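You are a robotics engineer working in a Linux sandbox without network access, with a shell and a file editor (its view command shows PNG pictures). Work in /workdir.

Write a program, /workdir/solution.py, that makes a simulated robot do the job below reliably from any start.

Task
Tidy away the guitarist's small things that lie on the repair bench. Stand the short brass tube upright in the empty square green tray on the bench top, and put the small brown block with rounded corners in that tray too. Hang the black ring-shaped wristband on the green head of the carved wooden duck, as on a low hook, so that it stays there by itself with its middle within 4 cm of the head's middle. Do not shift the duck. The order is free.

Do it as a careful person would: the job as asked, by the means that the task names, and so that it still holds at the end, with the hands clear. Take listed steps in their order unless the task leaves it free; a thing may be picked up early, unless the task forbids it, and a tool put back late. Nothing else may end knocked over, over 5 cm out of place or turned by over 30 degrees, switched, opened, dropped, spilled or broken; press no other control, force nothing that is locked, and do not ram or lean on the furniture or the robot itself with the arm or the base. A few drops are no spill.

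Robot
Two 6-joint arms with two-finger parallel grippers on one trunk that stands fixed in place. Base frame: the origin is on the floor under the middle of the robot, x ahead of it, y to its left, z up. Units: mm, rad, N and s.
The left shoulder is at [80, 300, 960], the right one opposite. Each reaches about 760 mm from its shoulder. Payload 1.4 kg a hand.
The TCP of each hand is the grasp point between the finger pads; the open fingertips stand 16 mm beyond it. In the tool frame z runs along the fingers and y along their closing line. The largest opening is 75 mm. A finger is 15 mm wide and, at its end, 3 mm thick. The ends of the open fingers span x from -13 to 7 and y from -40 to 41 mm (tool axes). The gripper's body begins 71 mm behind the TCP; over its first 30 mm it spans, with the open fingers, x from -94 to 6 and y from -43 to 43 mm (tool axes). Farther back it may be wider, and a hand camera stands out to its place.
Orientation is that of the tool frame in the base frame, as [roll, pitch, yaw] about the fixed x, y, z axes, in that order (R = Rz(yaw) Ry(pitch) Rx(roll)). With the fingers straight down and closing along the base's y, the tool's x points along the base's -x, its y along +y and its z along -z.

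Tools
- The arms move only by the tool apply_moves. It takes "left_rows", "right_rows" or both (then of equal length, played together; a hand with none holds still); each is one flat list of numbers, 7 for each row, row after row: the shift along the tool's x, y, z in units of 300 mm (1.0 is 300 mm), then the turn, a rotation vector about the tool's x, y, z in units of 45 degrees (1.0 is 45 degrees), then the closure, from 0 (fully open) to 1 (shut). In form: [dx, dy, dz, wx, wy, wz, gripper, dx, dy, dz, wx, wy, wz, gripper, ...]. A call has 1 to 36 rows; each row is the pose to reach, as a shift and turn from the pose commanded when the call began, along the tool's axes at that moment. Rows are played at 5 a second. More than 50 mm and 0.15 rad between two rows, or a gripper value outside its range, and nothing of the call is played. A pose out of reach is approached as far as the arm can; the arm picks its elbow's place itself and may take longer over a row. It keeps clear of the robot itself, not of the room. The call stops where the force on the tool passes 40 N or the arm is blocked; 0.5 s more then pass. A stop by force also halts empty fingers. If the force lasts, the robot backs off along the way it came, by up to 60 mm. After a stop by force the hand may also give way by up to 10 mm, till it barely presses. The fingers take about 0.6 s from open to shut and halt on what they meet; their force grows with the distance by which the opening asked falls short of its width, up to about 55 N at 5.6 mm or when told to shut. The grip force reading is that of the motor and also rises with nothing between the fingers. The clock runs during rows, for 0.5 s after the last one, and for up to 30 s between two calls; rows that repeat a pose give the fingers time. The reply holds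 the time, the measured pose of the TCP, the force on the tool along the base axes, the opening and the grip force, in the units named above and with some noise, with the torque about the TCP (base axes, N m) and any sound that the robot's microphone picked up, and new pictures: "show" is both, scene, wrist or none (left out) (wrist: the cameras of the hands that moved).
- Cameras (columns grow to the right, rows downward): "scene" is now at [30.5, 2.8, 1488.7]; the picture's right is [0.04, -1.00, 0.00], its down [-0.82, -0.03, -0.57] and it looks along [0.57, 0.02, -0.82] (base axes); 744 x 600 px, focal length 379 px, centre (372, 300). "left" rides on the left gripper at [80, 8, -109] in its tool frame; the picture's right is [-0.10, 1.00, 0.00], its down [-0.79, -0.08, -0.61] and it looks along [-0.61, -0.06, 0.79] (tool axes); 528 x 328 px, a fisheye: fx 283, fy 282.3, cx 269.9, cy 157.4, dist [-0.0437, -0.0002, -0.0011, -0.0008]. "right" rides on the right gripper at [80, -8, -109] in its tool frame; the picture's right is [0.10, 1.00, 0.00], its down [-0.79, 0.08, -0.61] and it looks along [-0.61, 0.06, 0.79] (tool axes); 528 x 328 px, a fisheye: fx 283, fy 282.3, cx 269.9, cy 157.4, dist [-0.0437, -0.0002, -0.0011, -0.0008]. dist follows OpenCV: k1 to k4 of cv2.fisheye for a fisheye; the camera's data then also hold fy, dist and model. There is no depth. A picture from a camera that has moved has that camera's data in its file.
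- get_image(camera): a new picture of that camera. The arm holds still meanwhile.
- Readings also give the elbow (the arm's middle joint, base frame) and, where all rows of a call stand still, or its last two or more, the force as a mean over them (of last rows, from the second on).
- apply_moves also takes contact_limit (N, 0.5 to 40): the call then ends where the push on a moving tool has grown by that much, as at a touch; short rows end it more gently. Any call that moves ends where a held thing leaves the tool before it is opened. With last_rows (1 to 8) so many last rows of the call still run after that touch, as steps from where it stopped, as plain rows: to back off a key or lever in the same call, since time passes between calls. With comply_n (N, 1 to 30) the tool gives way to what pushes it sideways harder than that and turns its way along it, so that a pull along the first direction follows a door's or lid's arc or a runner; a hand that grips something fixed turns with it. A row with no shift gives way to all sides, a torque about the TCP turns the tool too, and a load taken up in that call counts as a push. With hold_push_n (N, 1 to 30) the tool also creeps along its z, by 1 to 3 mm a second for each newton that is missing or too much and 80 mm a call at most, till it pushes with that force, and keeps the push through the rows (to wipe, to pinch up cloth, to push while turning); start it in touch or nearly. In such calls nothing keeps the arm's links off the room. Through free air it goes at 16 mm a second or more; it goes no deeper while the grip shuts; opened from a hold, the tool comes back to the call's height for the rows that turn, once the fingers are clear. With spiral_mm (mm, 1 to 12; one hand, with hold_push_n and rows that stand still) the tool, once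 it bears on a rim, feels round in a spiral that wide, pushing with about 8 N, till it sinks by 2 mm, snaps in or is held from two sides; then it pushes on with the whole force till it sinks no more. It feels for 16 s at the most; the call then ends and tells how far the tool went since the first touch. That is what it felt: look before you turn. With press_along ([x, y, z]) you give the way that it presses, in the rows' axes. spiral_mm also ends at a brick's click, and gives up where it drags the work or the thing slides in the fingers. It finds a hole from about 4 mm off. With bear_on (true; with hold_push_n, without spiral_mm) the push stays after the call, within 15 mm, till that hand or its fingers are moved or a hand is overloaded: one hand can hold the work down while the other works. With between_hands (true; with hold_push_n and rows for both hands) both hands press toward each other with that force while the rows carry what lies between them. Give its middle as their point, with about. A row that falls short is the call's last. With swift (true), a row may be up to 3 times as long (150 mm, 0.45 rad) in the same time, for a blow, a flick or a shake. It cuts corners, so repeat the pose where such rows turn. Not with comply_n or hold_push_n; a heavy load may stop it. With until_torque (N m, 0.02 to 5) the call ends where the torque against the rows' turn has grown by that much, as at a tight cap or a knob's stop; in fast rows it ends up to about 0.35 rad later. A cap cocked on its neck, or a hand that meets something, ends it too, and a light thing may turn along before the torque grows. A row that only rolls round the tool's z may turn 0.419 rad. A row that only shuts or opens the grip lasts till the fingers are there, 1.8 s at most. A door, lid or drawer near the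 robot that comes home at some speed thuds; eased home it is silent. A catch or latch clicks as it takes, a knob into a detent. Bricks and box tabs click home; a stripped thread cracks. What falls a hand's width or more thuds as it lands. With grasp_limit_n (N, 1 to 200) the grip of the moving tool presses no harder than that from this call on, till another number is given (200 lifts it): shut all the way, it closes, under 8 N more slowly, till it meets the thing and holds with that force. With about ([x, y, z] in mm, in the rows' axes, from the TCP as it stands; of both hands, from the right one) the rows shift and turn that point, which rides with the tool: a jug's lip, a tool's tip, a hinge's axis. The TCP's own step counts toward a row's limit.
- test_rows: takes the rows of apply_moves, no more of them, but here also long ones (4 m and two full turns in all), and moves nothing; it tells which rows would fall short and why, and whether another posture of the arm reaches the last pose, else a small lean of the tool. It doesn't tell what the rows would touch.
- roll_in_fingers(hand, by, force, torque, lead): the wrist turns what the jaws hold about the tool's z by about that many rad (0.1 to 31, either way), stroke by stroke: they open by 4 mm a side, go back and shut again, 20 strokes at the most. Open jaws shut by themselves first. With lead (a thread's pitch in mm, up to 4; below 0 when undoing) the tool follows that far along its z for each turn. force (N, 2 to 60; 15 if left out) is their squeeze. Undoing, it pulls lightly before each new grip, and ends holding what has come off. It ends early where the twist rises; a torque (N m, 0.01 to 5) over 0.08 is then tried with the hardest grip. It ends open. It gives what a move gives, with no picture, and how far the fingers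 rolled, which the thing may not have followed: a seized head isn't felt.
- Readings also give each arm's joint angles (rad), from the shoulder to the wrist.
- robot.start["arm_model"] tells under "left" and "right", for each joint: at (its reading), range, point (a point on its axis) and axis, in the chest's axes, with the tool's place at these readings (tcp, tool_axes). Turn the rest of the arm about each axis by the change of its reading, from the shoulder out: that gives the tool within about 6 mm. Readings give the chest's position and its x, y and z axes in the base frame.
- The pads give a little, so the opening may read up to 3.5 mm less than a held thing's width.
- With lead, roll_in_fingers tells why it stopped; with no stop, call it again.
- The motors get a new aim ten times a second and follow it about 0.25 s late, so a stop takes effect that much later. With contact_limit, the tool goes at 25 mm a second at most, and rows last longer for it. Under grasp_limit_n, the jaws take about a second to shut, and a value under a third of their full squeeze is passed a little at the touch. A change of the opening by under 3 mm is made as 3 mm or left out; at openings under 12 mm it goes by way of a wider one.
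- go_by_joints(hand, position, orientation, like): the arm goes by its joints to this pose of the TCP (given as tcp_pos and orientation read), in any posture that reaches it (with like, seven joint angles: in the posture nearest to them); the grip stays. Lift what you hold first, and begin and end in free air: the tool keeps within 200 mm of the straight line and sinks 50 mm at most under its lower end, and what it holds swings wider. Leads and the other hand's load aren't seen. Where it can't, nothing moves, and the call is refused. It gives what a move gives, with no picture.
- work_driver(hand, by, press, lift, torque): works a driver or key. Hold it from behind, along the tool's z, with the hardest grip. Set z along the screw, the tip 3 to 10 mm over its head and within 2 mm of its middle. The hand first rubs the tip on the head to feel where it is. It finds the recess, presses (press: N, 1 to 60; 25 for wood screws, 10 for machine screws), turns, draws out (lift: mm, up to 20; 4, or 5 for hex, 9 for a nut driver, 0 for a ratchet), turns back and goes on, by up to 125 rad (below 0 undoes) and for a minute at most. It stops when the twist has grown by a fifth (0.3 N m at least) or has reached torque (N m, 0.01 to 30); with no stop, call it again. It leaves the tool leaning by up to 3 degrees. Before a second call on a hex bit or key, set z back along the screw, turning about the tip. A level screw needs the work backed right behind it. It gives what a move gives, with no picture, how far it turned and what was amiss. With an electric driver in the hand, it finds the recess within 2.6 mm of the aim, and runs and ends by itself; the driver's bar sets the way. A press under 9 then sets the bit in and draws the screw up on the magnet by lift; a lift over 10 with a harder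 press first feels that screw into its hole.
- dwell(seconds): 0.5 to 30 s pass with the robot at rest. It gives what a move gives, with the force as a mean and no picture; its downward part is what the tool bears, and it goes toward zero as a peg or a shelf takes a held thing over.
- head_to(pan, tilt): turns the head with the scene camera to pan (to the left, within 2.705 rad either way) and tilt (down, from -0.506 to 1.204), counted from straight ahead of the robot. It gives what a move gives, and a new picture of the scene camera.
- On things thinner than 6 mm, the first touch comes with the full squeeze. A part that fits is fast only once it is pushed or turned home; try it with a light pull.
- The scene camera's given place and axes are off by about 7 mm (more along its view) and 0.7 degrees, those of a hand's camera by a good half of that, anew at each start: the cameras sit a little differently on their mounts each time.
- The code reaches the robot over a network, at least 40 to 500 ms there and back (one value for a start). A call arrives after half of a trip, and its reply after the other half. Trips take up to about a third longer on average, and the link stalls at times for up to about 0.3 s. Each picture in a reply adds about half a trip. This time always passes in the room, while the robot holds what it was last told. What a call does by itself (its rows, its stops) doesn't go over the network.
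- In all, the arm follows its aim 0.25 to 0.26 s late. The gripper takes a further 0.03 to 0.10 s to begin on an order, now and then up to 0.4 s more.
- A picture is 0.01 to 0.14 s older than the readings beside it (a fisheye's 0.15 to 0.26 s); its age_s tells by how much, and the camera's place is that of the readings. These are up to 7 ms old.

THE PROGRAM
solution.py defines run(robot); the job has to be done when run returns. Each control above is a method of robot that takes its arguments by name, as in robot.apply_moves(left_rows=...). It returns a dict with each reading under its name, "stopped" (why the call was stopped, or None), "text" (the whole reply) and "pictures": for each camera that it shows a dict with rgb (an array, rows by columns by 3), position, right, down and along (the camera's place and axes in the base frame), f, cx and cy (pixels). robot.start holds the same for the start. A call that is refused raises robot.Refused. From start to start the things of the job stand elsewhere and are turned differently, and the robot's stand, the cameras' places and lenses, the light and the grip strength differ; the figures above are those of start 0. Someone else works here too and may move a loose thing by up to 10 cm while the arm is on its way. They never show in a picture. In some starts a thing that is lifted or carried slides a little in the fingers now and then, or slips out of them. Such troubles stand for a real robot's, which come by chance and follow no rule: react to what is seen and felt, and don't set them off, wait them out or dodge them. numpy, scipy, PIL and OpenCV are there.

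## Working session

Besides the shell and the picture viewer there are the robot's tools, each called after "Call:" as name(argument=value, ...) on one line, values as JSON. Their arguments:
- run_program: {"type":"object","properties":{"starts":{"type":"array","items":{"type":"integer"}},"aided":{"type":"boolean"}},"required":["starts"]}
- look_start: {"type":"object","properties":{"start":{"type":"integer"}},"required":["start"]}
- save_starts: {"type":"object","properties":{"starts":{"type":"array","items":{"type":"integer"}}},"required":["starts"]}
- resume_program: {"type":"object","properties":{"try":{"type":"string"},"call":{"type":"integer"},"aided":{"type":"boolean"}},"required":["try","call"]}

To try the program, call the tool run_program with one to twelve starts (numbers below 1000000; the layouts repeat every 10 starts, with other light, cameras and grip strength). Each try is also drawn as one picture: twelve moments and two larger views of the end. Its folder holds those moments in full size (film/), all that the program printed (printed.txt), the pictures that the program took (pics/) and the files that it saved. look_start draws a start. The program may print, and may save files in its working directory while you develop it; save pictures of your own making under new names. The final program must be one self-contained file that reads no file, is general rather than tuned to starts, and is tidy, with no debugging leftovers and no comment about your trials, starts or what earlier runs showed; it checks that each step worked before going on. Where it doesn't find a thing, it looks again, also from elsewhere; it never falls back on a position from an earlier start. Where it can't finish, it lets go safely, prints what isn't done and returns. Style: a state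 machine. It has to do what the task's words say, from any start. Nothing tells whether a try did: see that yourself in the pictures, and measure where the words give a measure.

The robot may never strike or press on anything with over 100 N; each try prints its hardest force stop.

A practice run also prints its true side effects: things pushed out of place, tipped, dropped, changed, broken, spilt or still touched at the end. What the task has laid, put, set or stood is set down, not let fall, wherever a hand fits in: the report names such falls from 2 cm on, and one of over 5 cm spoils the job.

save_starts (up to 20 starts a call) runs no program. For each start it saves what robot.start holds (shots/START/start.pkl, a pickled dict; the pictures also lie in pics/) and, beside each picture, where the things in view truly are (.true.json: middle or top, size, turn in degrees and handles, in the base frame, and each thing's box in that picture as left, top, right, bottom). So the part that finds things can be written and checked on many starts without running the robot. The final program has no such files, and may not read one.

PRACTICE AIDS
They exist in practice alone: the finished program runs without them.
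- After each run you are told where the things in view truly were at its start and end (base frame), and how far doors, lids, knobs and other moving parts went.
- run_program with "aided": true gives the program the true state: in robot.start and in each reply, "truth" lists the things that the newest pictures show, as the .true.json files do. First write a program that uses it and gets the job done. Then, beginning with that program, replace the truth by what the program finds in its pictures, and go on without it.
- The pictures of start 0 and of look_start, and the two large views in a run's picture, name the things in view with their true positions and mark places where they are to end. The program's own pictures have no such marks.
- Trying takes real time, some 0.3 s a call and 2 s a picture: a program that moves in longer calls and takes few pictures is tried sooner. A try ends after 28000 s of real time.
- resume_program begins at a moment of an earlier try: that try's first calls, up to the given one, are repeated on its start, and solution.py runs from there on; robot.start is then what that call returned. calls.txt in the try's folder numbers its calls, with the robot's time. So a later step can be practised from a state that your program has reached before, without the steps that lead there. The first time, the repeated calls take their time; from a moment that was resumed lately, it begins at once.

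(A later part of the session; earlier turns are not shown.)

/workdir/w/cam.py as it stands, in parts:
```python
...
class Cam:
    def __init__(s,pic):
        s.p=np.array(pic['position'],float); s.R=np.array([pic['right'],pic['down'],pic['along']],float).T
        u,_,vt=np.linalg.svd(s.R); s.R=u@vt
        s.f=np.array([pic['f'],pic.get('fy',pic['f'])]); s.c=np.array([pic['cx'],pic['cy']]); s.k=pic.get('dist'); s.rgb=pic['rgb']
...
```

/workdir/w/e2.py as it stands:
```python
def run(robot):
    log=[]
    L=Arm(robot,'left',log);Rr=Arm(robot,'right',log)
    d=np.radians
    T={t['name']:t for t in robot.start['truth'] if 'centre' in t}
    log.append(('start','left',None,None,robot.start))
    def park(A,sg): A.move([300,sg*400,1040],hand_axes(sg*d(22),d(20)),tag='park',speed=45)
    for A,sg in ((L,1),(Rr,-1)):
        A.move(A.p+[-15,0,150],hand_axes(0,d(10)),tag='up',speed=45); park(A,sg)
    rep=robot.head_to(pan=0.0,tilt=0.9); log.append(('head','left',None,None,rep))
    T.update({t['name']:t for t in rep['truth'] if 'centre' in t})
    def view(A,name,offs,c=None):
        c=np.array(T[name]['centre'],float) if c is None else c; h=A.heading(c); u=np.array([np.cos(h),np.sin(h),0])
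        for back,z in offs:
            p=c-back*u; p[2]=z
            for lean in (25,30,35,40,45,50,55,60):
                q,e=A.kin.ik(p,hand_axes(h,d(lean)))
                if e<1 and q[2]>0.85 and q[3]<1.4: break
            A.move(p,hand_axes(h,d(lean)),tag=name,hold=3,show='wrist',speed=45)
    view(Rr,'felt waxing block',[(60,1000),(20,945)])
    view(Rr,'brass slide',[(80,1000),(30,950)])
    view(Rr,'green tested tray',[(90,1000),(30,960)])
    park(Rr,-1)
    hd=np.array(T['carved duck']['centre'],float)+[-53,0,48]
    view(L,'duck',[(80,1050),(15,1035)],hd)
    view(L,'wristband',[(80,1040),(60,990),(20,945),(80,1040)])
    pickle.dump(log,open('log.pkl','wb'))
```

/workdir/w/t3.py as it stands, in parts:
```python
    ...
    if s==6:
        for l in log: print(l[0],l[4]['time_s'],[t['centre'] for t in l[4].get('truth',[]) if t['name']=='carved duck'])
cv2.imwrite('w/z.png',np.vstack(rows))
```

View /workdir/w/z.png

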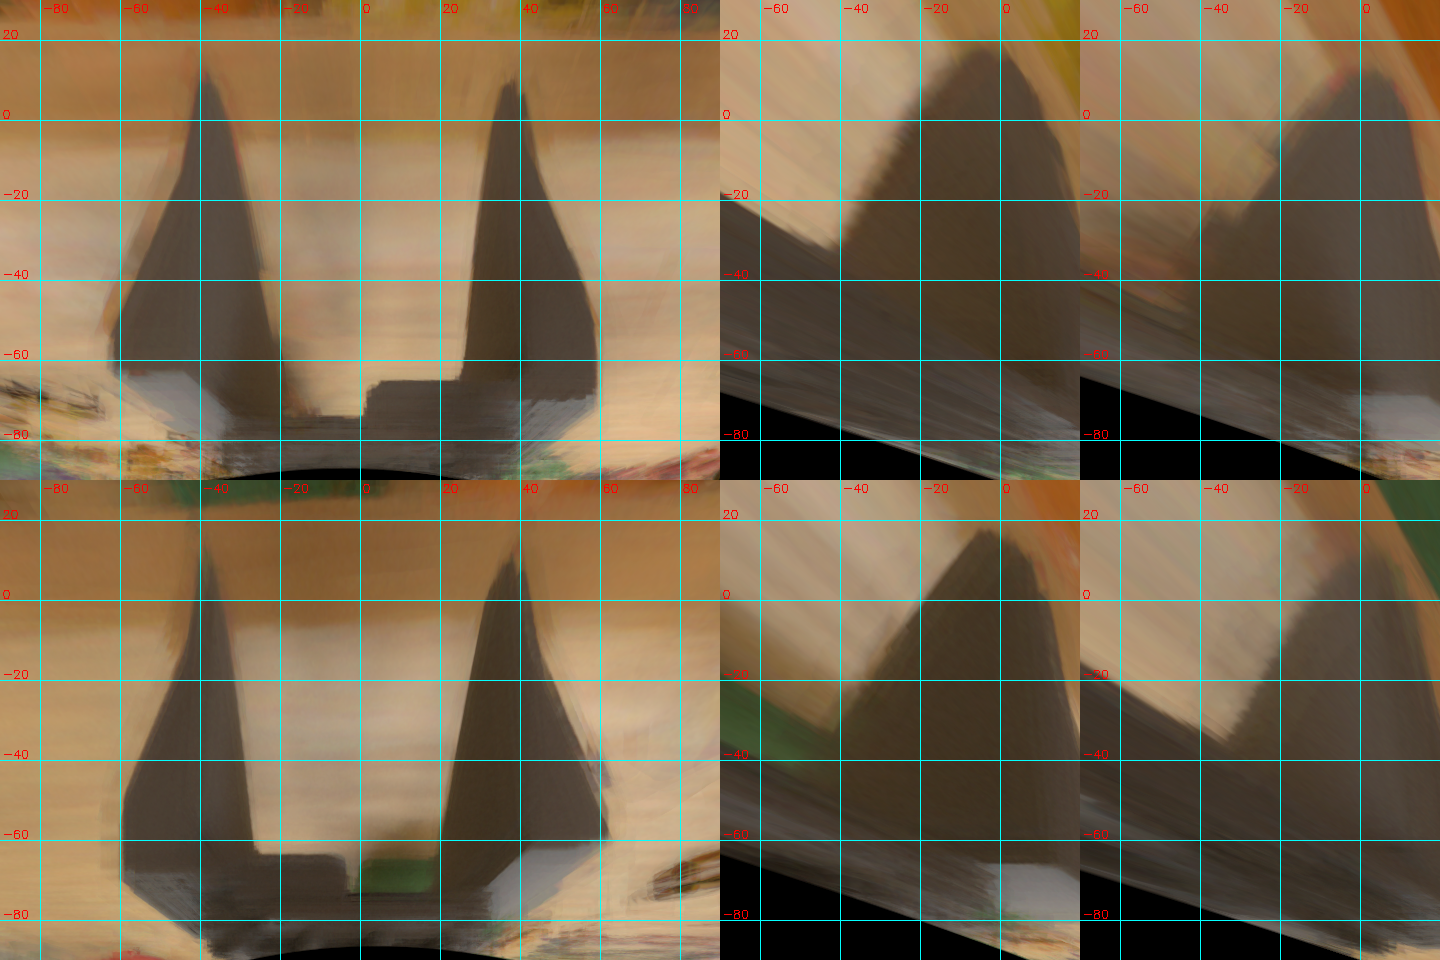

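```bash
cd /workdir; mkdir -p src; cat > src/a_geom.py <<'E'
import cv2
import numpy as np
from scipy.spatial.transform import Rotation

BENCH = 850.0
UP = np.array([0.0, 0.0, 1.0])
DEG = np.pi / 180


# ---------------------------------------------------------------- geometry

def turn(vector):
    return Rotation.from_rotvec(vector).as_matrix()


def turn_vector(matrix):
    return Rotation.from_matrix(matrix).as_rotvec()


def yawed(angle):
    return turn(np.multiply.outer(angle, UP))


def unit(vectors):
    return vectors / np.maximum(np.linalg.norm(vectors, axis=-1, keepdims=True), 1e-9)


def ramp(value, low, high):
    return np.clip((value - low) / (high - low), 0, 1)


def grid(*axes):
    return np.stack(np.meshgrid(*axes, indexing="ij"), -1).reshape(-1, len(axes)).astype(float)


def circle(radius, z, count=32):
    angle = np.arange(count) * 2 * np.pi / count
    return np.c_[radius * np.cos(angle), radius * np.sin(angle), np.full(count, float(z))]


def cylinder(radius, low, high, count=32):
    return np.r_[circle(radius, low, count), circle(radius, high, count)]


def ellipsoid(radii, count=24):
    levels = np.linspace(-np.pi / 2, np.pi / 2, count // 2 + 1)
    return np.concatenate([circle(np.cos(a), np.sin(a), count) for a in levels]) * radii


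def rounded_box(low, high, radii):
    corners = grid(*zip(np.add(low, radii), np.subtract(high, radii)))
    return (corners[:, None] + ellipsoid(radii, 12)).reshape(-1, 3)


class Pose:
    def __init__(self, position, axes=np.eye(3)):
        self.p, self.R = np.array(position, float), np.array(axes, float)

    def __call__(self, points):
        return np.asarray(points) @ self.R.T + self.p

    def __matmul__(self, other):
        return Pose(self(other.p), self.R @ other.R)

    def inverse(self):
        return Pose(-self.p @ self.R, self.R.T)

    def shifted(self, shift):
        return Pose(self.p + shift, self.R)

    def turned(self, vector):
        return Pose(self.p, turn(vector) @ self.R)
E
cat > src/b_shapes.py <<'E'


# ---------------------------------------------------------------- shapes

class Part:
    """A convex piece of one colour. Its outline counts only where it lies within the
    parts `within` and outside the parts `without`; a hole has the colour outside it."""

    def __init__(self, colour, points, hole=False, within=(), without=()):
        self.colour, self.points = colour, np.asarray(points, float)
        self.hole, self.within, self.without = hole, within, without


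class Shape:
    """A thing's parts, and probes (colour, points, weight) for a first coarse search."""

    def __init__(self, parts, probes):
        self.parts, self.probes = parts, probes


def solid_probes(colour, points, margin=8.0):
    points = points[np.linspace(0, len(points) - 1, 23).astype(int)]
    middle = (points.min(0) + points.max(0)) / 2
    spokes = points - middle
    return [(colour, middle + np.r_[spokes * 0.75, spokes[::3] * 0.3], 1.0),
            (colour, points + margin * unit(spokes), -0.8)]


TUBE_RADIUS, TUBE_LENGTH = 12.5, 60.0
BLOCK_SIZE = np.array([50.0, 35.0, 30.0])
BAND_RADIUS, BAND_BORE, BAND_WIDTH = 32.5, 30.5, 14.0
TRAY_SIDE, TRAY_HEIGHT, TRAY_WALL = 130.0, 50.0, 3.0
HEAD_RADII, HEAD_HEIGHT = np.array([26.0, 19.0, 20.0]), 116.0

TUBE_SKIN = cylinder(TUBE_RADIUS, -TUBE_LENGTH / 2, TUBE_LENGTH / 2)
BLOCK_SKIN = rounded_box([-25, -17.5, -9], [25, 17.5, 15], [5, 5, 4])
TRAY_SKIN = rounded_box([-65, -65, -25], [65, 65, 25], [9, 9, 0])
HEAD_SKIN = ellipsoid(HEAD_RADII)
NECK_SKIN = cylinder(13.5, -48, -10, 16) + [3, 0, 0]
BILL_SKIN = np.r_[grid([-22], [-10, 10], [-9, 1]), grid([-58], [-9, 9], [-15, -11])]
BODY_SKIN = np.r_[grid([-15], [-15, 15], [-85, -60]), grid([20, 95], [-42, 42], [-95, -72]),
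                  grid([20, 95], [-15, 15], [-116, -48]), [[165, 0, -38]]]

SHAPES = {
    "tube": Shape([Part("brass", TUBE_SKIN)], solid_probes("brass", TUBE_SKIN)),
    "block": Shape([Part("brown", BLOCK_SKIN)], solid_probes("brown", BLOCK_SKIN)),
    "tray": Shape([Part("green", TRAY_SKIN)], solid_probes("green", TRAY_SKIN, 20)),
    "band": Shape(
        [Part("black", cylinder(BAND_RADIUS, -BAND_WIDTH / 2, BAND_WIDTH / 2, 48)),
         Part("black", circle(BAND_BORE, BAND_WIDTH / 2, 48), hole=True, within=[2]),
         Part("black", circle(BAND_BORE, -BAND_WIDTH / 2, 48), hole=True, within=[1])],
        [("black", circle(BAND_BORE + 1, 0, 24), 1.0),
         ("black", np.r_[circle(48, 0, 16), circle(8, 0, 8)], -0.8)]),
    "duck": Shape(
        [Part("green", HEAD_SKIN, without=[1, 2]), Part("green", NECK_SKIN, without=[0, 2]),
         Part("brass", BILL_SKIN, without=[0])],
        solid_probes("green", HEAD_SKIN)
        + [("brass", grid([-52, -42, -32], [-4, 4], [-8]), 0.7),
           ("brown", grid([55, 80, 105], [-20, 0, 20], [-65]), 0.5)]),
}
E
cat > src/c_vision.py <<'E'


# ---------------------------------------------------------------- vision

def enclosed(points, polygon):
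    """Which image points lie within a convex polygon."""
    edges = np.roll(polygon, -1, 0) - polygon
    spokes = points[:, None] - polygon
    sides = edges[:, 0] * spokes[..., 1] - edges[:, 1] * spokes[..., 0]
    return (sides >= 0).all(1) | (sides <= 0).all(1)


def hull_order(pixels):
    return cv2.convexHull(pixels.astype(np.float32), returnPoints=False).ravel()


class View:
    """One picture with its camera, and how strongly each pixel has each thing's colour."""

    def __init__(self, picture):
        axes = np.array([picture["right"], picture["down"], picture["along"]], float).T
        self.pose = Pose(picture["position"], Rotation.from_matrix(axes).as_matrix())
        self.focal = np.array([picture["f"], picture.get("fy", picture["f"])])
        self.centre = np.array([picture["cx"], picture["cy"]]) - 0.5
        self.fisheye = picture.get("dist")
        self.rgb = picture["rgb"].astype(np.float32)
        self.open = np.ones(self.rgb.shape[:2], np.float32)
        self.colours = self.classify()

    def project(self, points, pose=None):
        local = (pose or self.pose).inverse()(points)
        if self.fisheye is None:
            return local[..., :2] / np.maximum(local[..., 2:], 1) * self.focal + self.centre
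        angle = np.arctan2(np.hypot(local[..., 0], local[..., 1]), local[..., 2])
        angle = np.minimum(angle, 1.6)
        radius = angle * np.polyval([*self.fisheye[::-1], 1], angle ** 2)
        return unit(local[..., :2]) * radius[..., None] * self.focal + self.centre

    @staticmethod
    def sample(image, pixels):
        flat = pixels.reshape(-1, 2).astype(np.float32)
        padded = np.resize(flat, (len(flat) // 1024 + 1, 1024, 2))
        values = cv2.remap(image, padded, None, cv2.INTER_LINEAR).reshape(-1, *image.shape[2:])
        return values[:len(flat)].reshape(*pixels.shape[:-1], *image.shape[2:])

    def classify(self):
        """Colours are judged against the bench's wood, which takes out light and cast."""
        smooth = cv2.GaussianBlur(self.rgb, (0, 0), 0.6) + 6
        red, green, blue = np.log(smooth).transpose(2, 0, 1)
        tones = np.dstack([np.log(smooth.mean(2)), red - green, green - blue])
        bench = grid(np.arange(430, 760, 6), np.arange(-400, 400, 6), [BENCH])
        wood = self.sample(tones, self.project(bench))
        wood = wood[(abs(wood[:, 1] - 0.3) < 0.25) & (abs(wood[:, 2] - 0.45) < 0.35)]
        if len(wood) > 20:
            wood = np.median(wood[wood[:, 0] >= np.median(wood[:, 0])], axis=0)
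        else:
            wood = np.array([5.0, 0.23, 0.38], np.float32)
        light, warm, yellow = (tones - wood).transpose(2, 0, 1)
        return {
            "green": ramp(-warm, 0.08, 0.25) * ramp(yellow - warm, 0.03, 0.2),
            "brass": ramp(yellow, 0.2, 0.55) * ramp(warm, -0.35, -0.15),
            "brown": (ramp(warm - yellow, 0.03, 0.16) * ramp(-light, 0.08, 0.3)
                      * ramp(warm, -0.03, 0.07)),
            "black": ramp(-light, 0.5, 1.4),
            "grey": ramp(-light, 0.3, 0.9),
        }

    def cover(self, points, margin):
        """Leaves the outline of a convex thing in the foreground out of all fits."""
        corners = cv2.convexHull(np.round(self.project(points)).astype(np.int32))
        cv2.fillConvexPoly(self.open, corners, 0)
        cv2.polylines(self.open, [corners], True, 0, 2 * margin)

    def candidates(self, shape, positions, rotations, count):
        """The poses, well apart, whose probes best meet their colours."""
        colour, points, _ = shape.probes[0]
        near = cv2.dilate(self.colours[colour], np.ones((5, 5)))
        met = [self.sample(near, self.project(positions[:, None] + points[::4] @ R.T)).mean(1)
               for R in rotations[:2]]
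        positions = positions[np.max(met, 0) > 0.15]
        if not len(positions):
            return []
        scores = np.zeros((len(rotations), len(positions)))
        for row, R in zip(scores, rotations):
            for colour, points, weight in shape.probes:
                pixels = self.project(positions[:, None] + points @ R.T)
                row += weight * self.sample(self.colours[colour] * self.open, pixels).mean(1)
        best, poses = scores.max(0), []
        while len(poses) < count and best.max() > 0.1:
            index = best.argmax()
            poses.append(Pose(positions[index], rotations[scores[:, index].argmax()]))
            best[np.linalg.norm(positions - positions[index], axis=1) < 20] = 0
        return poses

    def outline(self, shape, pose, camera):
        """For each part: colour, points on its outline, and normals that leave the colour."""
        pixels = [self.project(pose(part.points), camera) for part in shape.parts]
        orders = [hull_order(each) for each in pixels]
        polygons = [each[order] for each, order in zip(pixels, orders)]
        pieces = []
        for part, order, polygon in zip(shape.parts, orders, polygons):
            edges = np.roll(polygon, -1, 0) - polygon
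            lengths = np.linalg.norm(edges, axis=1) + 1e-9
            ends = np.cumsum(lengths)
            count = int(np.clip(ends[-1] / 2.5, 16, 150))
            along = (np.arange(count) + 0.5) / count * ends[-1]
            edge = np.searchsorted(ends, along)
            rest = ((ends[edge] - along) / lengths[edge])[:, None]
            corners = part.points[order]
            points = corners[edge] * rest + np.roll(corners, -1, 0)[edge] * (1 - rest)
            at = polygon[edge] + edges[edge] * (1 - rest)
            normals = unit(edges[edge][:, ::-1] * [1, -1])
            normals *= np.sign(((at - polygon.mean(0)) * normals).sum()) * (-1 if part.hole else 1)
            keep = np.ones(count, bool)
            for other in part.within:
                keep &= enclosed(at, polygons[other])
            for other in part.without:
                keep &= ~enclosed(at, polygons[other])
            if keep.any():
                pieces.append((part.colour, points[keep], normals[keep]))
        return pieces

    def edges(self, colour, at, normals, reach):
        """Along each normal: where the colour ends, how clearly, and whether that is in view."""
        steps = np.arange(-reach - 3, reach + 3.1, 0.5)
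        pixels = at[:, None] + steps[:, None] * normals[:, None]
        profile = cv2.blur(self.sample(self.colours[colour], pixels), (3, 1))
        free = cv2.erode(self.sample(self.open, pixels), np.ones((1, 9)))[:, 4:-4] > 0.99
        strength = np.maximum(profile[:, :-8] - profile[:, 8:], 0) * free
        rgb = self.sample(self.rgb, pixels)
        contrast = np.linalg.norm(rgb[:, 2:-6] - rgb[:, 6:-2], axis=2)
        steps = steps[4:-4]
        merit = strength * (contrast + 5)
        best = (merit * np.exp(-0.5 * (steps / reach) ** 2)).argmax(1)
        weight = (strength > 0.02) * contrast ** 3 * (abs(steps - steps[best, None]) < 1.6) + 1e-9
        offset = (weight * steps).sum(1) / weight.sum(1)
        return offset, strength[np.arange(len(at)), best], free[:, len(steps) // 2]
E
cat > w/fitlib.py <<'E'
# joint camera + things fit (development)
def fit(view, things, cam_sig, reaches=(10,7,5,3,2,2), camera=None, pivot=None):
    """things: list of (shape, pose, sigma6)"""
    camera=camera or view.pose; pivot=camera.p if pivot is None else pivot
    sig=np.concatenate([cam_sig]+[t[2] for t in things]); x=np.zeros(len(sig))
    def poses(x):
        Q=turn(x[3:6]); c=Pose(pivot+Q@(camera.p-pivot)+x[:3],Q@camera.R)
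        return c,[t[1].shifted(x[6+6*i:9+6*i]).turned(x[9+6*i:12+6*i]) for i,t in enumerate(things)]
    free=np.nonzero(sig>0)[0]
    for reach in reaches:
        c,ps=poses(x); data=[]; q=[]
        for i,(t,p) in enumerate(zip(things,ps)):
            qq=[]
            for col,X,n in view.outline(t[0],p,c):
                at=view.project(p(X),c); off,st,fr=view.edges(col,at,n,reach)
                data.append((i,X,n,at+off[:,None]*n,st)); qq.append(np.c_[st*np.exp(-.5*(off/1.5)**2),fr,off*st,st])
            qq=np.concatenate(qq); q.append((qq[:,0].sum()/max(1,qq[:,1].sum()),qq[:,1].mean(),qq[:,2].sum()/(qq[:,3].sum()+1e-9)))
        def res(x):
            c,ps=poses(x); return np.concatenate([((view.project(ps[i](X),c)-g)*n).sum(1) for i,X,n,g,st in data])
        st=np.concatenate([d[4] for d in data])
        for it in range(2):
            r=res(x); J=np.stack([(res(x+np.eye(len(x))[k]*sig[k]*1e-3)-r)*1e3 for k in free],1)
            w=st/(1+(r/(0.4*reach))**2)/ (0.6*reach)**2
            H=J.T@(J*w[:,None])+np.eye(len(free))
            x[free]-=np.linalg.solve(H,J.T@(w*r)+x[free]/sig[free])*sig[free]
    c,ps=poses(x); return c,ps,q,x
def draw(view,items,camera=None,scale=1):
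    im=cv2.resize(view.rgb[...,::-1].astype(np.uint8),None,fx=scale,fy=scale,interpolation=cv2.INTER_CUBIC)
    for shape,pose in items:
        for col,X,n in view.outline(shape,pose,camera or view.pose):
            for u,v in (view.project(pose(X),camera)+.5)*scale-.5:
                if 0<=u<im.shape[1]-1 and 0<=v<im.shape[0]-1: im[int(round(v)),int(round(u))]=(255,255,0)
    return im
NAMES={'brass slide':'tube','green tested tray':'tray','felt waxing block':'block','wristband':'band','carved duck':'duck'}
def truth(things):
    out={}
    for t in things:
        if t['name'] in NAMES and 'centre' in t:
            n=NAMES[t['name']]; P=Pose(t['centre'],yawed(t['yaw']*DEG))
            if n=='duck': P=Pose(P([-53,0,HEAD_HEIGHT-68]),P.R)
            out[n]=P
    return out
E
cat > w/dev.py <<'E'
import pickle,json,sys,time,glob
for _f in sorted(glob.glob('/workdir/src/[a-z]_*.py'))+['/workdir/w/fitlib.py']: exec(compile(open(_f).read(),_f,'exec'))
np.set_printoptions(precision=1,suppress=True,linewidth=170)
def rpy(o): return Rotation.from_euler('xyz',o).as_matrix()
E
cat > w/t6.py <<'E'
exec(open('w/dev.py').read())
rows=[]
for s in (10,11,12,13,14,5,6,7,8,9):
    log=pickle.load(open(f'runs/004_start{s}/log.pkl','rb'))
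    rep=[l[4] for l in log if l[0]=='head'][0]; T=truth(rep['truth']); v=View(rep['pictures']['scene']); items=[]; line=''
    t0=time.time()
    for n,z,yaws in (('tube',880,[0]),('block',865,np.arange(0,180,30)),('band',857,[0]),('tray',875,np.arange(0,90,15)),('duck',966,np.arange(0,360,20))):
        c=v.candidates(SHAPES[n],grid(np.arange(400,760,4),np.arange(-420,420,4),[z]),yawed(np.array(yaws)*DEG),4); out=[]
        for p in c:
            _,ps,q,_=fit(v,[(SHAPES[n],p,[20,20,0,0,0,0.5*(len(yaws)>1)])],np.zeros(6),reaches=(4,3,2,2)); out.append((q[0][0],ps[0],q[0][2]))
        out.sort(key=lambda o:-o[0]); items.append((SHAPES[n],out[0][1]))
        other=[o[0] for o in out[1:] if np.linalg.norm(o[1].p-out[0][1].p)>20]
        line+=f'{n} {(out[0][1].p-T[n].p)[:2]} {turn_vector(out[0][1].R@T[n].R.T)[2]/DEG%(90 if n=="tray" else 180)*(len(yaws)>1):.0f} q{out[0][0]:.2f}/{max(other+[0]):.2f} b{out[0][2]:.1f} | '
    print(s,line,round(time.time()-t0,1))
    im=draw(v,items,scale=3); c=(v.project(T['band'].p)*3).astype(int); rows.append(im[c[1]-180:c[1]+200,c[0]-350:c[0]+420])
cv2.imwrite('w/z.png',np.vstack([np.hstack(rows[i:i+2]) for i in range(0,6,2)]))
E
python3 w/t6.py
```

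```text
10 tube [ -9.5 -13.6] 0 q0.71/0.57 b-0.4 | block [-8.7 -9.1] 0 q0.75/0.32 b-0.7 | band [ -9.1 -13. ] 0 q0.75/0.22 b-0.3 | tray [ -8.1 -11.3] 87 q0.75/0.00 b-0.9 | duck [ -4.2 -15. ] 180 q0.62/0.00 b0.3 |  0.6
11 tube [ 4.3 -0.2] 0 q0.65/0.49 b-0.3 | block [ 118.8 -231.8] 83 q0.48/0.38 b-0.1 | band [3.2 0.2] 0 q0.79/0.23 b-0.2 | tray [ 8.5 -1.7] 0 q0.89/0.00 b-0.5 | duck [6.3 0.5] 180 q0.66/0.00 b0.5 |  0.6
12 tube [-4.3  5.6] 0 q0.67/0.61 b-0.2 | block [-2.3  6. ] 180 q0.82/0.57 b-0.5 | band [-4.7  5.2] 0 q0.83/0.23 b-0.2 | tray [-1.6  7.8] 88 q0.76/0.00 b-0.9 | duck [-1.8  1.2] 180 q0.71/0.24 b0.2 |  0.6
13 tube [-5.  -7.3] 0 q0.66/0.64 b-0.1 | block [ 285.9 -168.5] 79 q0.51/0.50 b0.3 | band [-6.2 -7.7] 0 q0.79/0.29 b-0.2 | tray [-2.6 -7.4] 90 q0.88/0.00 b-0.6 | duck [ -3.6 -10.1] 179 q0.71/0.49 b0.3 |  0.6
14 tube [ 0.3 -3.5] 0 q0.69/0.59 b-0.3 | block [ 285.8 -222.3] 142 q0.47/0.45 b0.2 | band [-0.4 -2.5] 0 q0.77/0.20 b-0.2 | tray [ 3.5 -5.6] 1 q0.91/0.00 b-0.4 | duck [ 2.5 -1.9] 179 q0.64/0.23 b0.5 |  0.6
5 tube [-0.9 -8.9] 0 q0.62/0.51 b-0.3 | block [ 0. -5.] 177 q0.70/0.51 b-0.5 | band [-4.7 -9.9] 0 q0.59/0.22 b-0.1 | tray [-0.2 -2.8] 88 q0.69/0.00 b-1.1 | duck [ -2.4 -16.6] 180 q0.61/0.29 b0.2 |  0.6
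6 tube [3.2 1.5] 0 q0.77/0.55 b-0.3 | block [11.4  3.2] 100 q0.44/0.34 b-0.3 | band [3.8 2.7] 0 q0.77/0.25 b-0.1 | tray [ 7.4 -1.9] 1 q0.95/0.00 b-0.2 | duck [5.7 4.8] 179 q0.65/0.26 b0.6 |  0.6
7 tube [ 4.3 -5.8] 0 q0.64/0.53 b-0.3 | block [ 3.1 -7.3] 0 q0.72/0.52 b-0.2 | band [ 4.4 -6.1] 0 q0.70/0.22 b-0.2 | tray [ 6.8 -9.8] 0 q0.91/0.00 b-0.4 | duck [ 7.2 -4.9] 179 q0.64/0.00 b0.6 |  0.6
8 tube [-4.2  5. ] 0 q0.64/0.24 b-0.2 | block [ 257.8 -358. ] 68 q0.52/0.40 b0.4 | band [-3.9  6.5] 0 q0.76/0.27 b-0.1 | tray [1.3 0.6] 1 q0.96/0.00 b-0.1 | duck [0.3 9.8] 0 q0.63/0.00 b0.5 |  0.5
9 tube [ 5.2 -4.7] 0 q0.66/0.56 b-0.3 | block [ 12.  -14.3] 90 q0.56/0.53 b-0.0 | band [ 4.8 -4. ] 0 q0.61/0.25 b-0.2 | tray [11.8 -7.1] 1 q0.92/0.00 b-0.4 | duck [ 6.2 -3.4] 0 q0.69/0.27 b0.3 |  0.5
```

View /workdir/w/z.png

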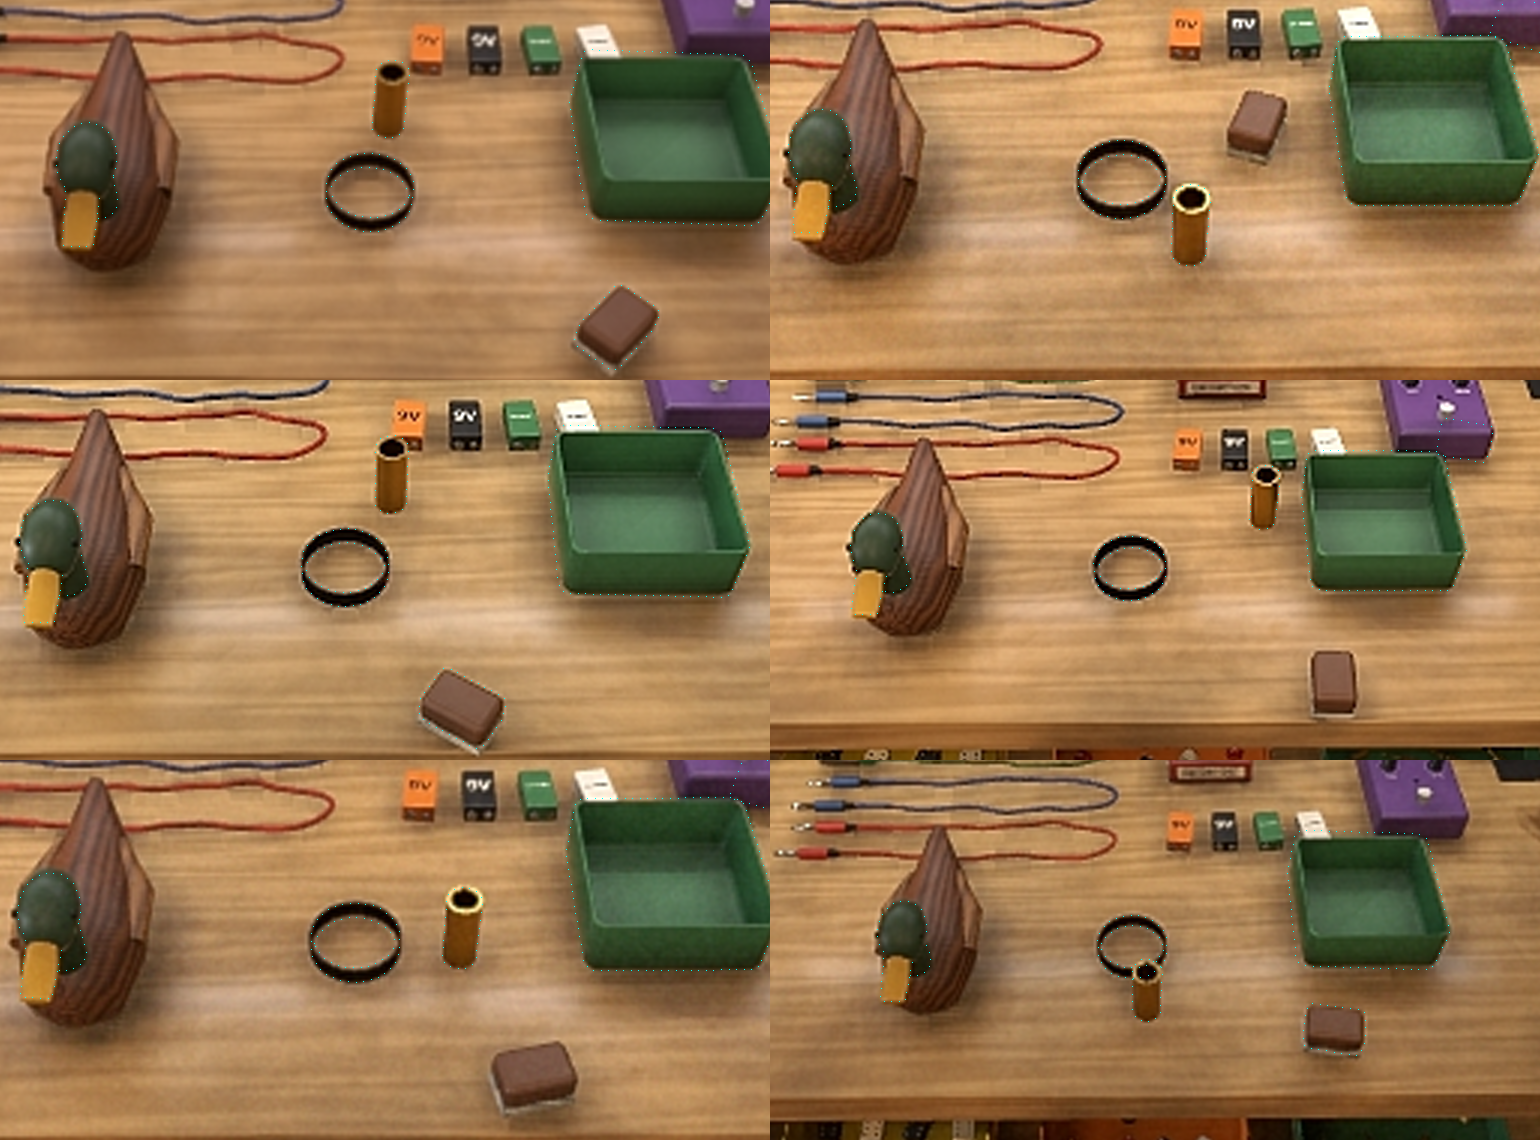

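```bash
cd /workdir; python3 - <<'E'
import re
s=open('src/c_vision.py').read()
s=s.replace("""                      * ramp(warm, -0.03, 0.07)),""","""                      * ramp(warm, -0.03, 0.07) * ramp(yellow, -0.55, -0.35)),""")
open('src/c_vision.py','w').write(s)
E
cat > w/t7.py <<'E'
exec(open('w/dev.py').read())
def finger(w,sg): return np.array([[1,0,16],[-6,0,16],[1,3,16],[-6,3,16],[7,0,-5],[7,6,-12],[7,22,-55],[7,22,-70],[7,0,-70],[-42,0,-33],[-60,0,-70]])*[1,sg,1]+[0,sg*w/2,0]
KEY={'felt waxing block':'block','brass slide':'tube','green tested tray':'tray','duck':'duck','wristband':'band'}
def solve(v,tool,T,main):
    for sg in (1,-1): v.cover(tool(finger(75,sg)),8)
    P=T[main]; g=grid(np.arange(-10,10,.5),np.arange(-10,10,.5),[0])*DEG
    pos=v.pose.p+turn(g@v.pose.R.T)@(P.p-v.pose.p); best=None
    for c in v.candidates(SHAPES[main],pos,P.R[None],2):
        a=unit(c.p-v.pose.p); b=unit(P.p-v.pose.p); cam=v.pose.turned(np.cross(a,b))
        cam,_,q,_=fit(v,[(SHAPES[main],P,np.zeros(6))],[10,10,10,.08,.08,.08],camera=cam)
        if best is None or q[0][0]>best[1]: best=(cam,q[0][0])
    if best is None: return None
    cam=best[0]; names=[]
    for n in T:
        uv=v.project(T[n].p,cam)
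        if n==main or (10<uv[0]<518 and 5<uv[1]<323 and v.open[int(uv[1]),int(uv[0])]>0): names.append(n)
    cam,_,q,_=fit(v,[(SHAPES[n],T[n],np.zeros(6)) for n in names],[10,10,10,.08,.08,.08],camera=cam,reaches=(12,10,7,5,3,2,2))
    return cam,names,q
if __name__=='__main__':
  res=[];ims=[]
  for s in (10,11,12,13,14,5,6,7,8,9):
    log=pickle.load(open(f'runs/004_start{s}/log.pkl','rb')); T={}
    for l in log:
        T.update(truth(l[4].get('truth',[])))
        if l[0] not in KEY: continue
        side=l[1]; rep=l[4]; tool=Pose(rep[side+'_tcp_pos'],rpy(rep[side+'_orientation'])); v=View(rep['pictures'][side])
        r=solve(v,tool,T,KEY[l[0]])
        if r is None: print(s,l[0],'none'); continue
        cam,names,q=r; true=cam@(v.pose.inverse()@tool)
        h=np.arctan2(tool.R[1,1],tool.R[0,1])-np.pi/2; H=yawed(h)
        if s in (10,11,13,7): print(s,side,KEY[l[0]].ljust(5),'dR(head)',H.T@turn_vector(true.R@tool.R.T)/DEG,'dTCP',H.T@(true.p-tool.p),'dcam',H.T@(cam.p-v.pose.p),' '.join(f'{n}:{a[0]:.2f}/{a[2]:.1f}' for n,a in zip(names,q)))
        res.append((s,side,l[0],rep['pictures'][side],tool,cam,dict(T),names,q,H.T@turn_vector(true.R@tool.R.T)/DEG,H.T@(true.p-tool.p)))
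        if s==12: ims.append(draw(v,[(SHAPES[n],T[n]) for n in names],cam,2)[::-1,::-1][230:,150:900])
  pickle.dump(res,open('w/solved.pkl','wb'))
  for s in (10,11,12,13,14,5,6,7,8,9):
    for side in ('right','left'):
        a=np.array([np.r_[r[9],r[10]] for r in res if r[0]==s and r[1]==side]); print(s,side,np.median(a,0),a.std(0))
  cv2.imwrite('w/z.png',np.vstack([np.hstack([ims[i],ims[j]]) for i,j in ((1,2),(5,7),(9,10))]))
E
python3 w/t7.py
```

```text
10 right block dR(head) [-1.7  4.1 -1.7] dTCP [-7.1 -1.6  6. ] dcam [-2.2  3.9 14.5] tube:0.89/-0.3 block:0.63/0.0 duck:0.62/0.4
10 right block dR(head) [-1.6  2.6 -1.3] dTCP [-6.2 -2.4  0.5] dcam [-3.4  2.2  5.9] block:0.55/-0.1 duck:0.63/0.4
10 right tube  dR(head) [-1.   3.5 -1.6] dTCP [-6.2 -4.2 -4.5] dcam [-4.3  0.1  3.5] tube:0.81/-0.0
10 right tube  dR(head) [-0.8  3.2 -1.4] dTCP [-4.3 -4.5 -8.1] dcam [-3.2 -1.  -0.7] tube:0.81/-0.0
10 right tray  dR(head) [-1.5  3.  -2.3] dTCP [-5.8  4.1 -3.3] dcam [-2.3 10.5  2.8] tube:0.78/-0.2 band:0.83/-0.1 tray:0.81/0.1
10 right tray  dR(head) [-1.1  4.  -1.4] dTCP [-0.4  1.4 -4. ] dcam [3.5 5.5 4.5] tube:0.78/-0.3 band:0.87/-0.1 tray:0.89/0.0
10 left duck  dR(head) [-0.8  0.6  2.1] dTCP [ 0.4  0.6 -2.6] dcam [ 0.9 -2.9 -1.5] block:0.70/-0.8 band:0.88/-0.4 duck:0.57/0.1 tray:0.79/-0.8
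10 left duck  dR(head) [-0.7  0.4  2.6] dTCP [-3.2  0.1 -2.3] dcam [-3.  -4.4 -1.5] tube:0.79/-0.5 block:0.68/-0.8 band:0.83/-0.3 duck:0.65/-0.0 tray:0.73/-0.7
10 left band  dR(head) [-1.   0.9  1.6] dTCP [-6.4  1.1 -2.5] dcam [-6.2 -2.3 -0.5] tube:0.80/-0.5 block:0.70/-1.0 band:1.06/0.0 tray:0.77/-0.7
10 left band  dR(head) [-1.4  1.6  1.2] dTCP [-1.6  2.5 -3.8] dcam [-0.7  0.5 -0.3] tube:0.72/-0.6 block:0.69/-0.8 band:0.78/-0.4 tray:0.72/-1.0
10 left band  dR(head) [-1.4  1.7  1.1] dTCP [-1.9  1.9 -4.8] dcam [-1.3 -0.2 -0.9] tube:0.69/-0.5 block:0.60/-0.9 band:0.70/-0.3 tray:0.65/-0.9
10 left band  dR(head) [-1.2  1.   1.6] dTCP [-6.2  0.4 -3.7] dcam [-6.  -2.7 -1.6] tube:0.77/-0.5 block:0.66/-0.8 band:0.96/-0.3 tray:0.77/-0.7
11 right block dR(head) [-3.5 -1.2 -1. ] dTCP [-3.8  8.9 14.8] dcam [-4.6 13.2 12.4] block:0.75/-0.0 band:0.73/-0.0
11 right block dR(head) [-3.  -1.2 -0.7] dTCP [-4.7  5.9 12.3] dcam [-5.4  9.1 10. ] block:0.48/-0.1 band:0.74/-0.1
11 right tube  dR(head) [-2.  -2.6  1. ] dTCP [-1.1  4.9  8.3] dcam [-3.8  4.9  3.1] tube:0.65/-0.4 block:0.47/-0.6 band:0.65/-0.2 tray:0.72/-0.9
11 right tube  dR(head) [-2.1 -2.2  1.3] dTCP [-0.2  6.4  8.1] dcam [-2.5  5.9  3.7] tube:0.64/-0.8 block:0.41/-0.4 band:0.64/-0.1 tray:0.59/-0.6
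11 right tray  dR(head) [-1.9 -4.2 -0. ] dTCP [-9.3  4.   6.5] dcam [-13.7   6.   -2. ] tube:0.65/-0.3 block:0.46/-0.3 band:0.66/-0.2 tray:0.79/-0.2
11 right tray  dR(head) [-1.8 -2.8  0.9] dTCP [-4.4  3.5  9.1] dcam [-6.8  3.3  3.4] tube:0.84/-0.4 block:0.41/-0.4 band:0.84/-0.2 tray:0.85/0.1
11 left duck  dR(head) [ 0.6 -4.   1.4] dTCP [ 4.4 -0.1  5.6] dcam [-0.1 -3.7 -3. ] tube:0.78/-0.6 block:0.56/-0.9 band:0.89/-0.3 duck:0.59/0.0 tray:0.79/-0.7
11 left duck  dR(head) [ 0.7 -4.4  1.4] dTCP [ 1.5 -2.   5.3] dcam [-3.2 -5.6 -4.1] tube:0.81/-0.5 block:0.50/-0.7 band:0.83/-0.3 duck:0.63/-0.2 tray:0.78/-0.7
11 left band  dR(head) [ 7.   2.5 -3. ] dTCP [-8.5  0.4 -9.6] dcam [-6.5  2.9 -2.8] tube:0.02/-1.1 block:0.06/-1.4 band:0.09/-0.2 tray:0.00/0.0
11 left band  dR(head) [ 0.2 -2.9  1.6] dTCP [-0.2 -4.1 12.1] dcam [-2.4 -8.   5.6] tube:0.68/-0.4 block:0.46/-0.9 band:0.76/-0.2 tray:0.75/-0.8
11 left band  dR(head) [ 0.  -3.   1.5] dTCP [-0.8 -5.5 11.5] dcam [-2.5 -9.1  4.5] tube:0.74/-0.4 block:0.40/-0.8 band:0.76/-0.1 tray:0.70/-0.8
11 left band  dR(head) [ 1.3 -4.2  1.7] dTCP [-7.2 -6.1 13.6] dcam [ -9.5 -10.7   3.9] block:0.57/-0.3 band:0.82/-0.4 tray:0.85/-0.4
13 right block dR(head) [ 1.3  6.9 -3.3] dTCP [-13.   -9.2   0.4] dcam [-4.7 -4.2 14.1] tube:0.83/-0.5 block:0.62/-0.1 duck:0.69/-0.3
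13 right block dR(head) [ 1.5  6.8 -3.2] dTCP [-13.9 -10.1  -2.1] dcam [-5.7 -5.5 11.4] tube:0.80/-0.5 block:0.61/0.0 duck:0.60/-0.2
13 right tube  dR(head) [ 1.8  7.  -2.8] dTCP [ -3.1  -4.2 -15.8] dcam [1.4 0.8 0. ] tube:0.69/-0.8 band:0.82/-0.3 tray:0.78/0.2
13 right tube  dR(head) [ 2.   6.2 -2.6] dTCP [ -5.5  -5.2 -19.4] dcam [-2.7 -0.2 -5.1] tube:0.66/-0.9 band:0.78/-0.3 tray:0.82/0.2
13 right tray  dR(head) [ 0.5  5.2 -4.6] dTCP [-12.8   2.8  -8.1] dcam [-6.8 11.4  2.1] band:0.83/-0.4 tray:0.78/0.2
13 right tray  dR(head) [ 1.5  6.1 -3.1] dTCP [ -5.5  -1.1 -12.7] dcam [-0.7  4.4  0.5] tube:0.52/-0.6 band:0.85/-0.3 tray:0.82/0.0
13 left duck  dR(head) [ 0.1 -0.8 -1. ] dTCP [ 3.9  1.3 -1.6] dcam [ 3.2  3.2 -3.2] tube:0.77/-0.6 block:0.78/-0.6 band:0.87/-0.3 duck:0.56/0.0 tray:0.70/-0.8
13 left duck  dR(head) [ 0.3 -1.3 -1. ] dTCP [ 1.3  0.8 -2.2] dcam [ 0.   2.6 -4.9] tube:0.78/-0.6 band:0.82/-0.3 duck:0.62/-0.2 tray:0.70/-0.7
13 left band  dR(head) [ 0.3 -0.5 -1. ] dTCP [ 1.   2.9 -0.7] dcam [ 0.8  4.9 -1.7] tube:0.73/-0.6 block:0.76/-0.6 band:0.80/-0.3 tray:0.74/-0.8
13 left band  dR(head) [-0.3  0.5 -2. ] dTCP [ 8.   3.3 -3.6] dcam [ 8.9  8.  -2.6] tube:0.64/-0.2 block:0.72/-0.6 band:0.85/-0.3 tray:0.71/-0.8
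13 left band  dR(head) [ 0.  -0.3 -1.9] dTCP [ 7.2  0.7 -5.4] dcam [ 7.3  5.  -6.1] band:0.78/-0.5 tray:0.64/-1.0
13 left band  dR(head) [ 0.3 -0.3 -1.2] dTCP [ 2.3  2.9 -1.3] dcam [ 2.3  5.4 -1.8] tube:0.77/-0.4 block:0.76/-0.6 band:0.75/-0.3 tray:0.72/-0.8
7 right block dR(head) [-1.  -2.4  1.6] dTCP [-8.5  3.6  6.9] dcam [-10.9   1.5   2.1] tube:0.65/-0.1 block:0.45/-0.9 band:0.85/-0.5 duck:0.58/0.0 tray:0.79/-0.6
7 right block dR(head) [-1.4 -2.5  1.8] dTCP [-8.1  5.7  6.7] dcam [-10.5   3.4   1.8] tube:0.61/-0.1 block:0.49/-0.6 duck:0.47/0.4 tray:0.67/-1.0
7 right tube  dR(head) [-1.8 -2.4  1.9] dTCP [-6.3  7.4  6.4] dcam [-8.6  5.4  1.7] tube:0.65/-0.6 band:0.64/-0.3 tray:0.72/-0.7
7 right tube  dR(head) [-1.5 -1.6  2.5] dTCP [-7.2  6.6  8.3] dcam [-8.6  2.9  5.1] tube:0.74/-0.4 band:0.59/-0.4 tray:0.53/-0.6
7 right tray  dR(head) [-2.5 -4.   0.3] dTCP [-14.1   7.3   4.1] dcam [-18.3   9.2  -4. ] tube:0.67/-0.7 band:0.82/-0.4 tray:0.77/-0.0
7 right tray  dR(head) [-2.3 -2.3  1.4] dTCP [-7.6  5.2  5.8] dcam [-10.    4.9   1.3] band:0.85/-0.3 tray:0.76/-0.0
7 left duck  dR(head) [1.8 7.  1.1] dTCP [ -5.6  -0.9 -11.6] dcam [ 3.1 -5.4  2.4] tube:0.79/-0.7 block:0.65/-0.7 band:0.88/-0.3 duck:0.61/0.1 tray:0.82/-0.8
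7 left duck  dR(head) [1.6 6.9 1.2] dTCP [ -7.2  -1.  -13.4] dcam [ 1.3 -5.4  0.5] tube:0.85/-0.6 block:0.63/-0.7 band:0.82/-0.3 duck:0.62/-0.1 tray:0.77/-0.6
7 left band  dR(head) [1.9 9.2 1. ] dTCP [ -3.9   7.5 -14.4] dcam [6.1 3.4 4.9] tube:0.76/-0.6 block:0.57/-0.9 band:0.83/-0.2 tray:0.73/-0.7
7 left band  dR(head) [2.5 9.5 0.3] dTCP [ -6.    6.8 -12.7] dcam [6.2 2.9 6.3] tube:0.76/-0.5 block:0.50/-1.1 band:0.84/-0.1
7 left band  dR(head) [2.4 9.1 0.2] dTCP [ -8.5   6.6 -17.4] dcam [1.4 3.5 1.6] tube:0.81/-0.5 block:0.38/-1.2 band:0.75/-0.0
7 left band  dR(head) [ 2.5 10.   0.6] dTCP [ -2.9   6.2 -13.7] dcam [8.8 1.9 6.9] tube:0.77/-0.5 block:0.55/-1.1 band:0.84/-0.1
10 right [-1.3  3.3 -1.5 -6.  -2.  -3.7] [0.3 0.5 0.3 2.2 3.1 4.5]
10 left [-1.1  0.9  1.6 -2.5  0.8 -3.2] [0.3 0.5 0.5 2.5 0.8 0.9]
11 right [-2.  -2.4  0.4 -4.1  5.4  8.7] [0.6 1.  0.9 2.9 1.8 2.8]
11 left [ 0.6 -3.5  1.5 -0.5 -3.   8.5] [2.5 2.4 1.7 4.6 2.5 7.8]
12 right [-1.1 -1.4 -1.   2.7  3.1  4.8] [0.3 0.6 0.9 4.1 1.2 2. ]
12 left [-0.1  2.6  1.  -5.3  6.5 -6.3] [0.4 0.7 0.4 2.6 1.9 3. ]
13 right [  1.5   6.5  -3.2  -9.2  -4.7 -10.4] [0.5 0.6 0.6 4.4 4.5 7.1]
13 left [ 0.2 -0.4 -1.1  3.1  2.1 -1.9] [0.2 0.6 0.4 2.8 1.1 1.6]
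14 right [ 1.5  0.  -2.  -4.2  2.   5.4] [0.5 0.6 0.9 2.2 1.4 1.3]
14 left [ 2.6  1.7 -4.1 -6.4  9.7  3.9] [0.4 0.8 0.5 2.8 2.5 2.1]
5 right [-1.9 -1.4  0.7 -5.5 -1.2  8.4] [0.5 1.8 0.7 5.2 1.3 1.3]
5 left [ 0.2  2.4 -0.6  2.5  3.8 -5.1] [0.2 0.9 0.1 1.8 1.3 0.8]
6 right [ -0.1  -3.3  -2.8 -14.9   5.9   8.4] [0.3 0.4 0.8 1.8 0.9 1.1]
6 left [-0.2 -0.3 -0.1 -0.9 -1.2  4.4] [0.3 0.8 0.4 3.6 0.8 1.6]
7 right [-1.6 -2.4  1.7 -7.9  6.1  6.6] [0.5 0.7 0.7 2.5 1.3 1.2]
7 left [  2.2   9.1   0.8  -5.8   6.4 -13.6] [0.4 1.2 0.4 1.9 3.7 1.8]
8 right [ 1.9  4.1 -3.2 -4.  -5.3 -5.5] [0.3 0.9 0.6 2.2 4.1 1.8]
8 left [-0.4  1.6  2.6 -4.3  6.2 -1. ] [0.3 1.  0.3 1.4 1.1 1.8]
9 right [ 1.1  0.2 -1.5 -5.  -0.9  0. ] [0.5 1.3 0.5 3.3 2.3 3.3]
9 left [-1.3  0.3 -0.1  2.7 -0.5 -6. ] [0.1 0.6 0.3 1.9 1.  0.8]
```

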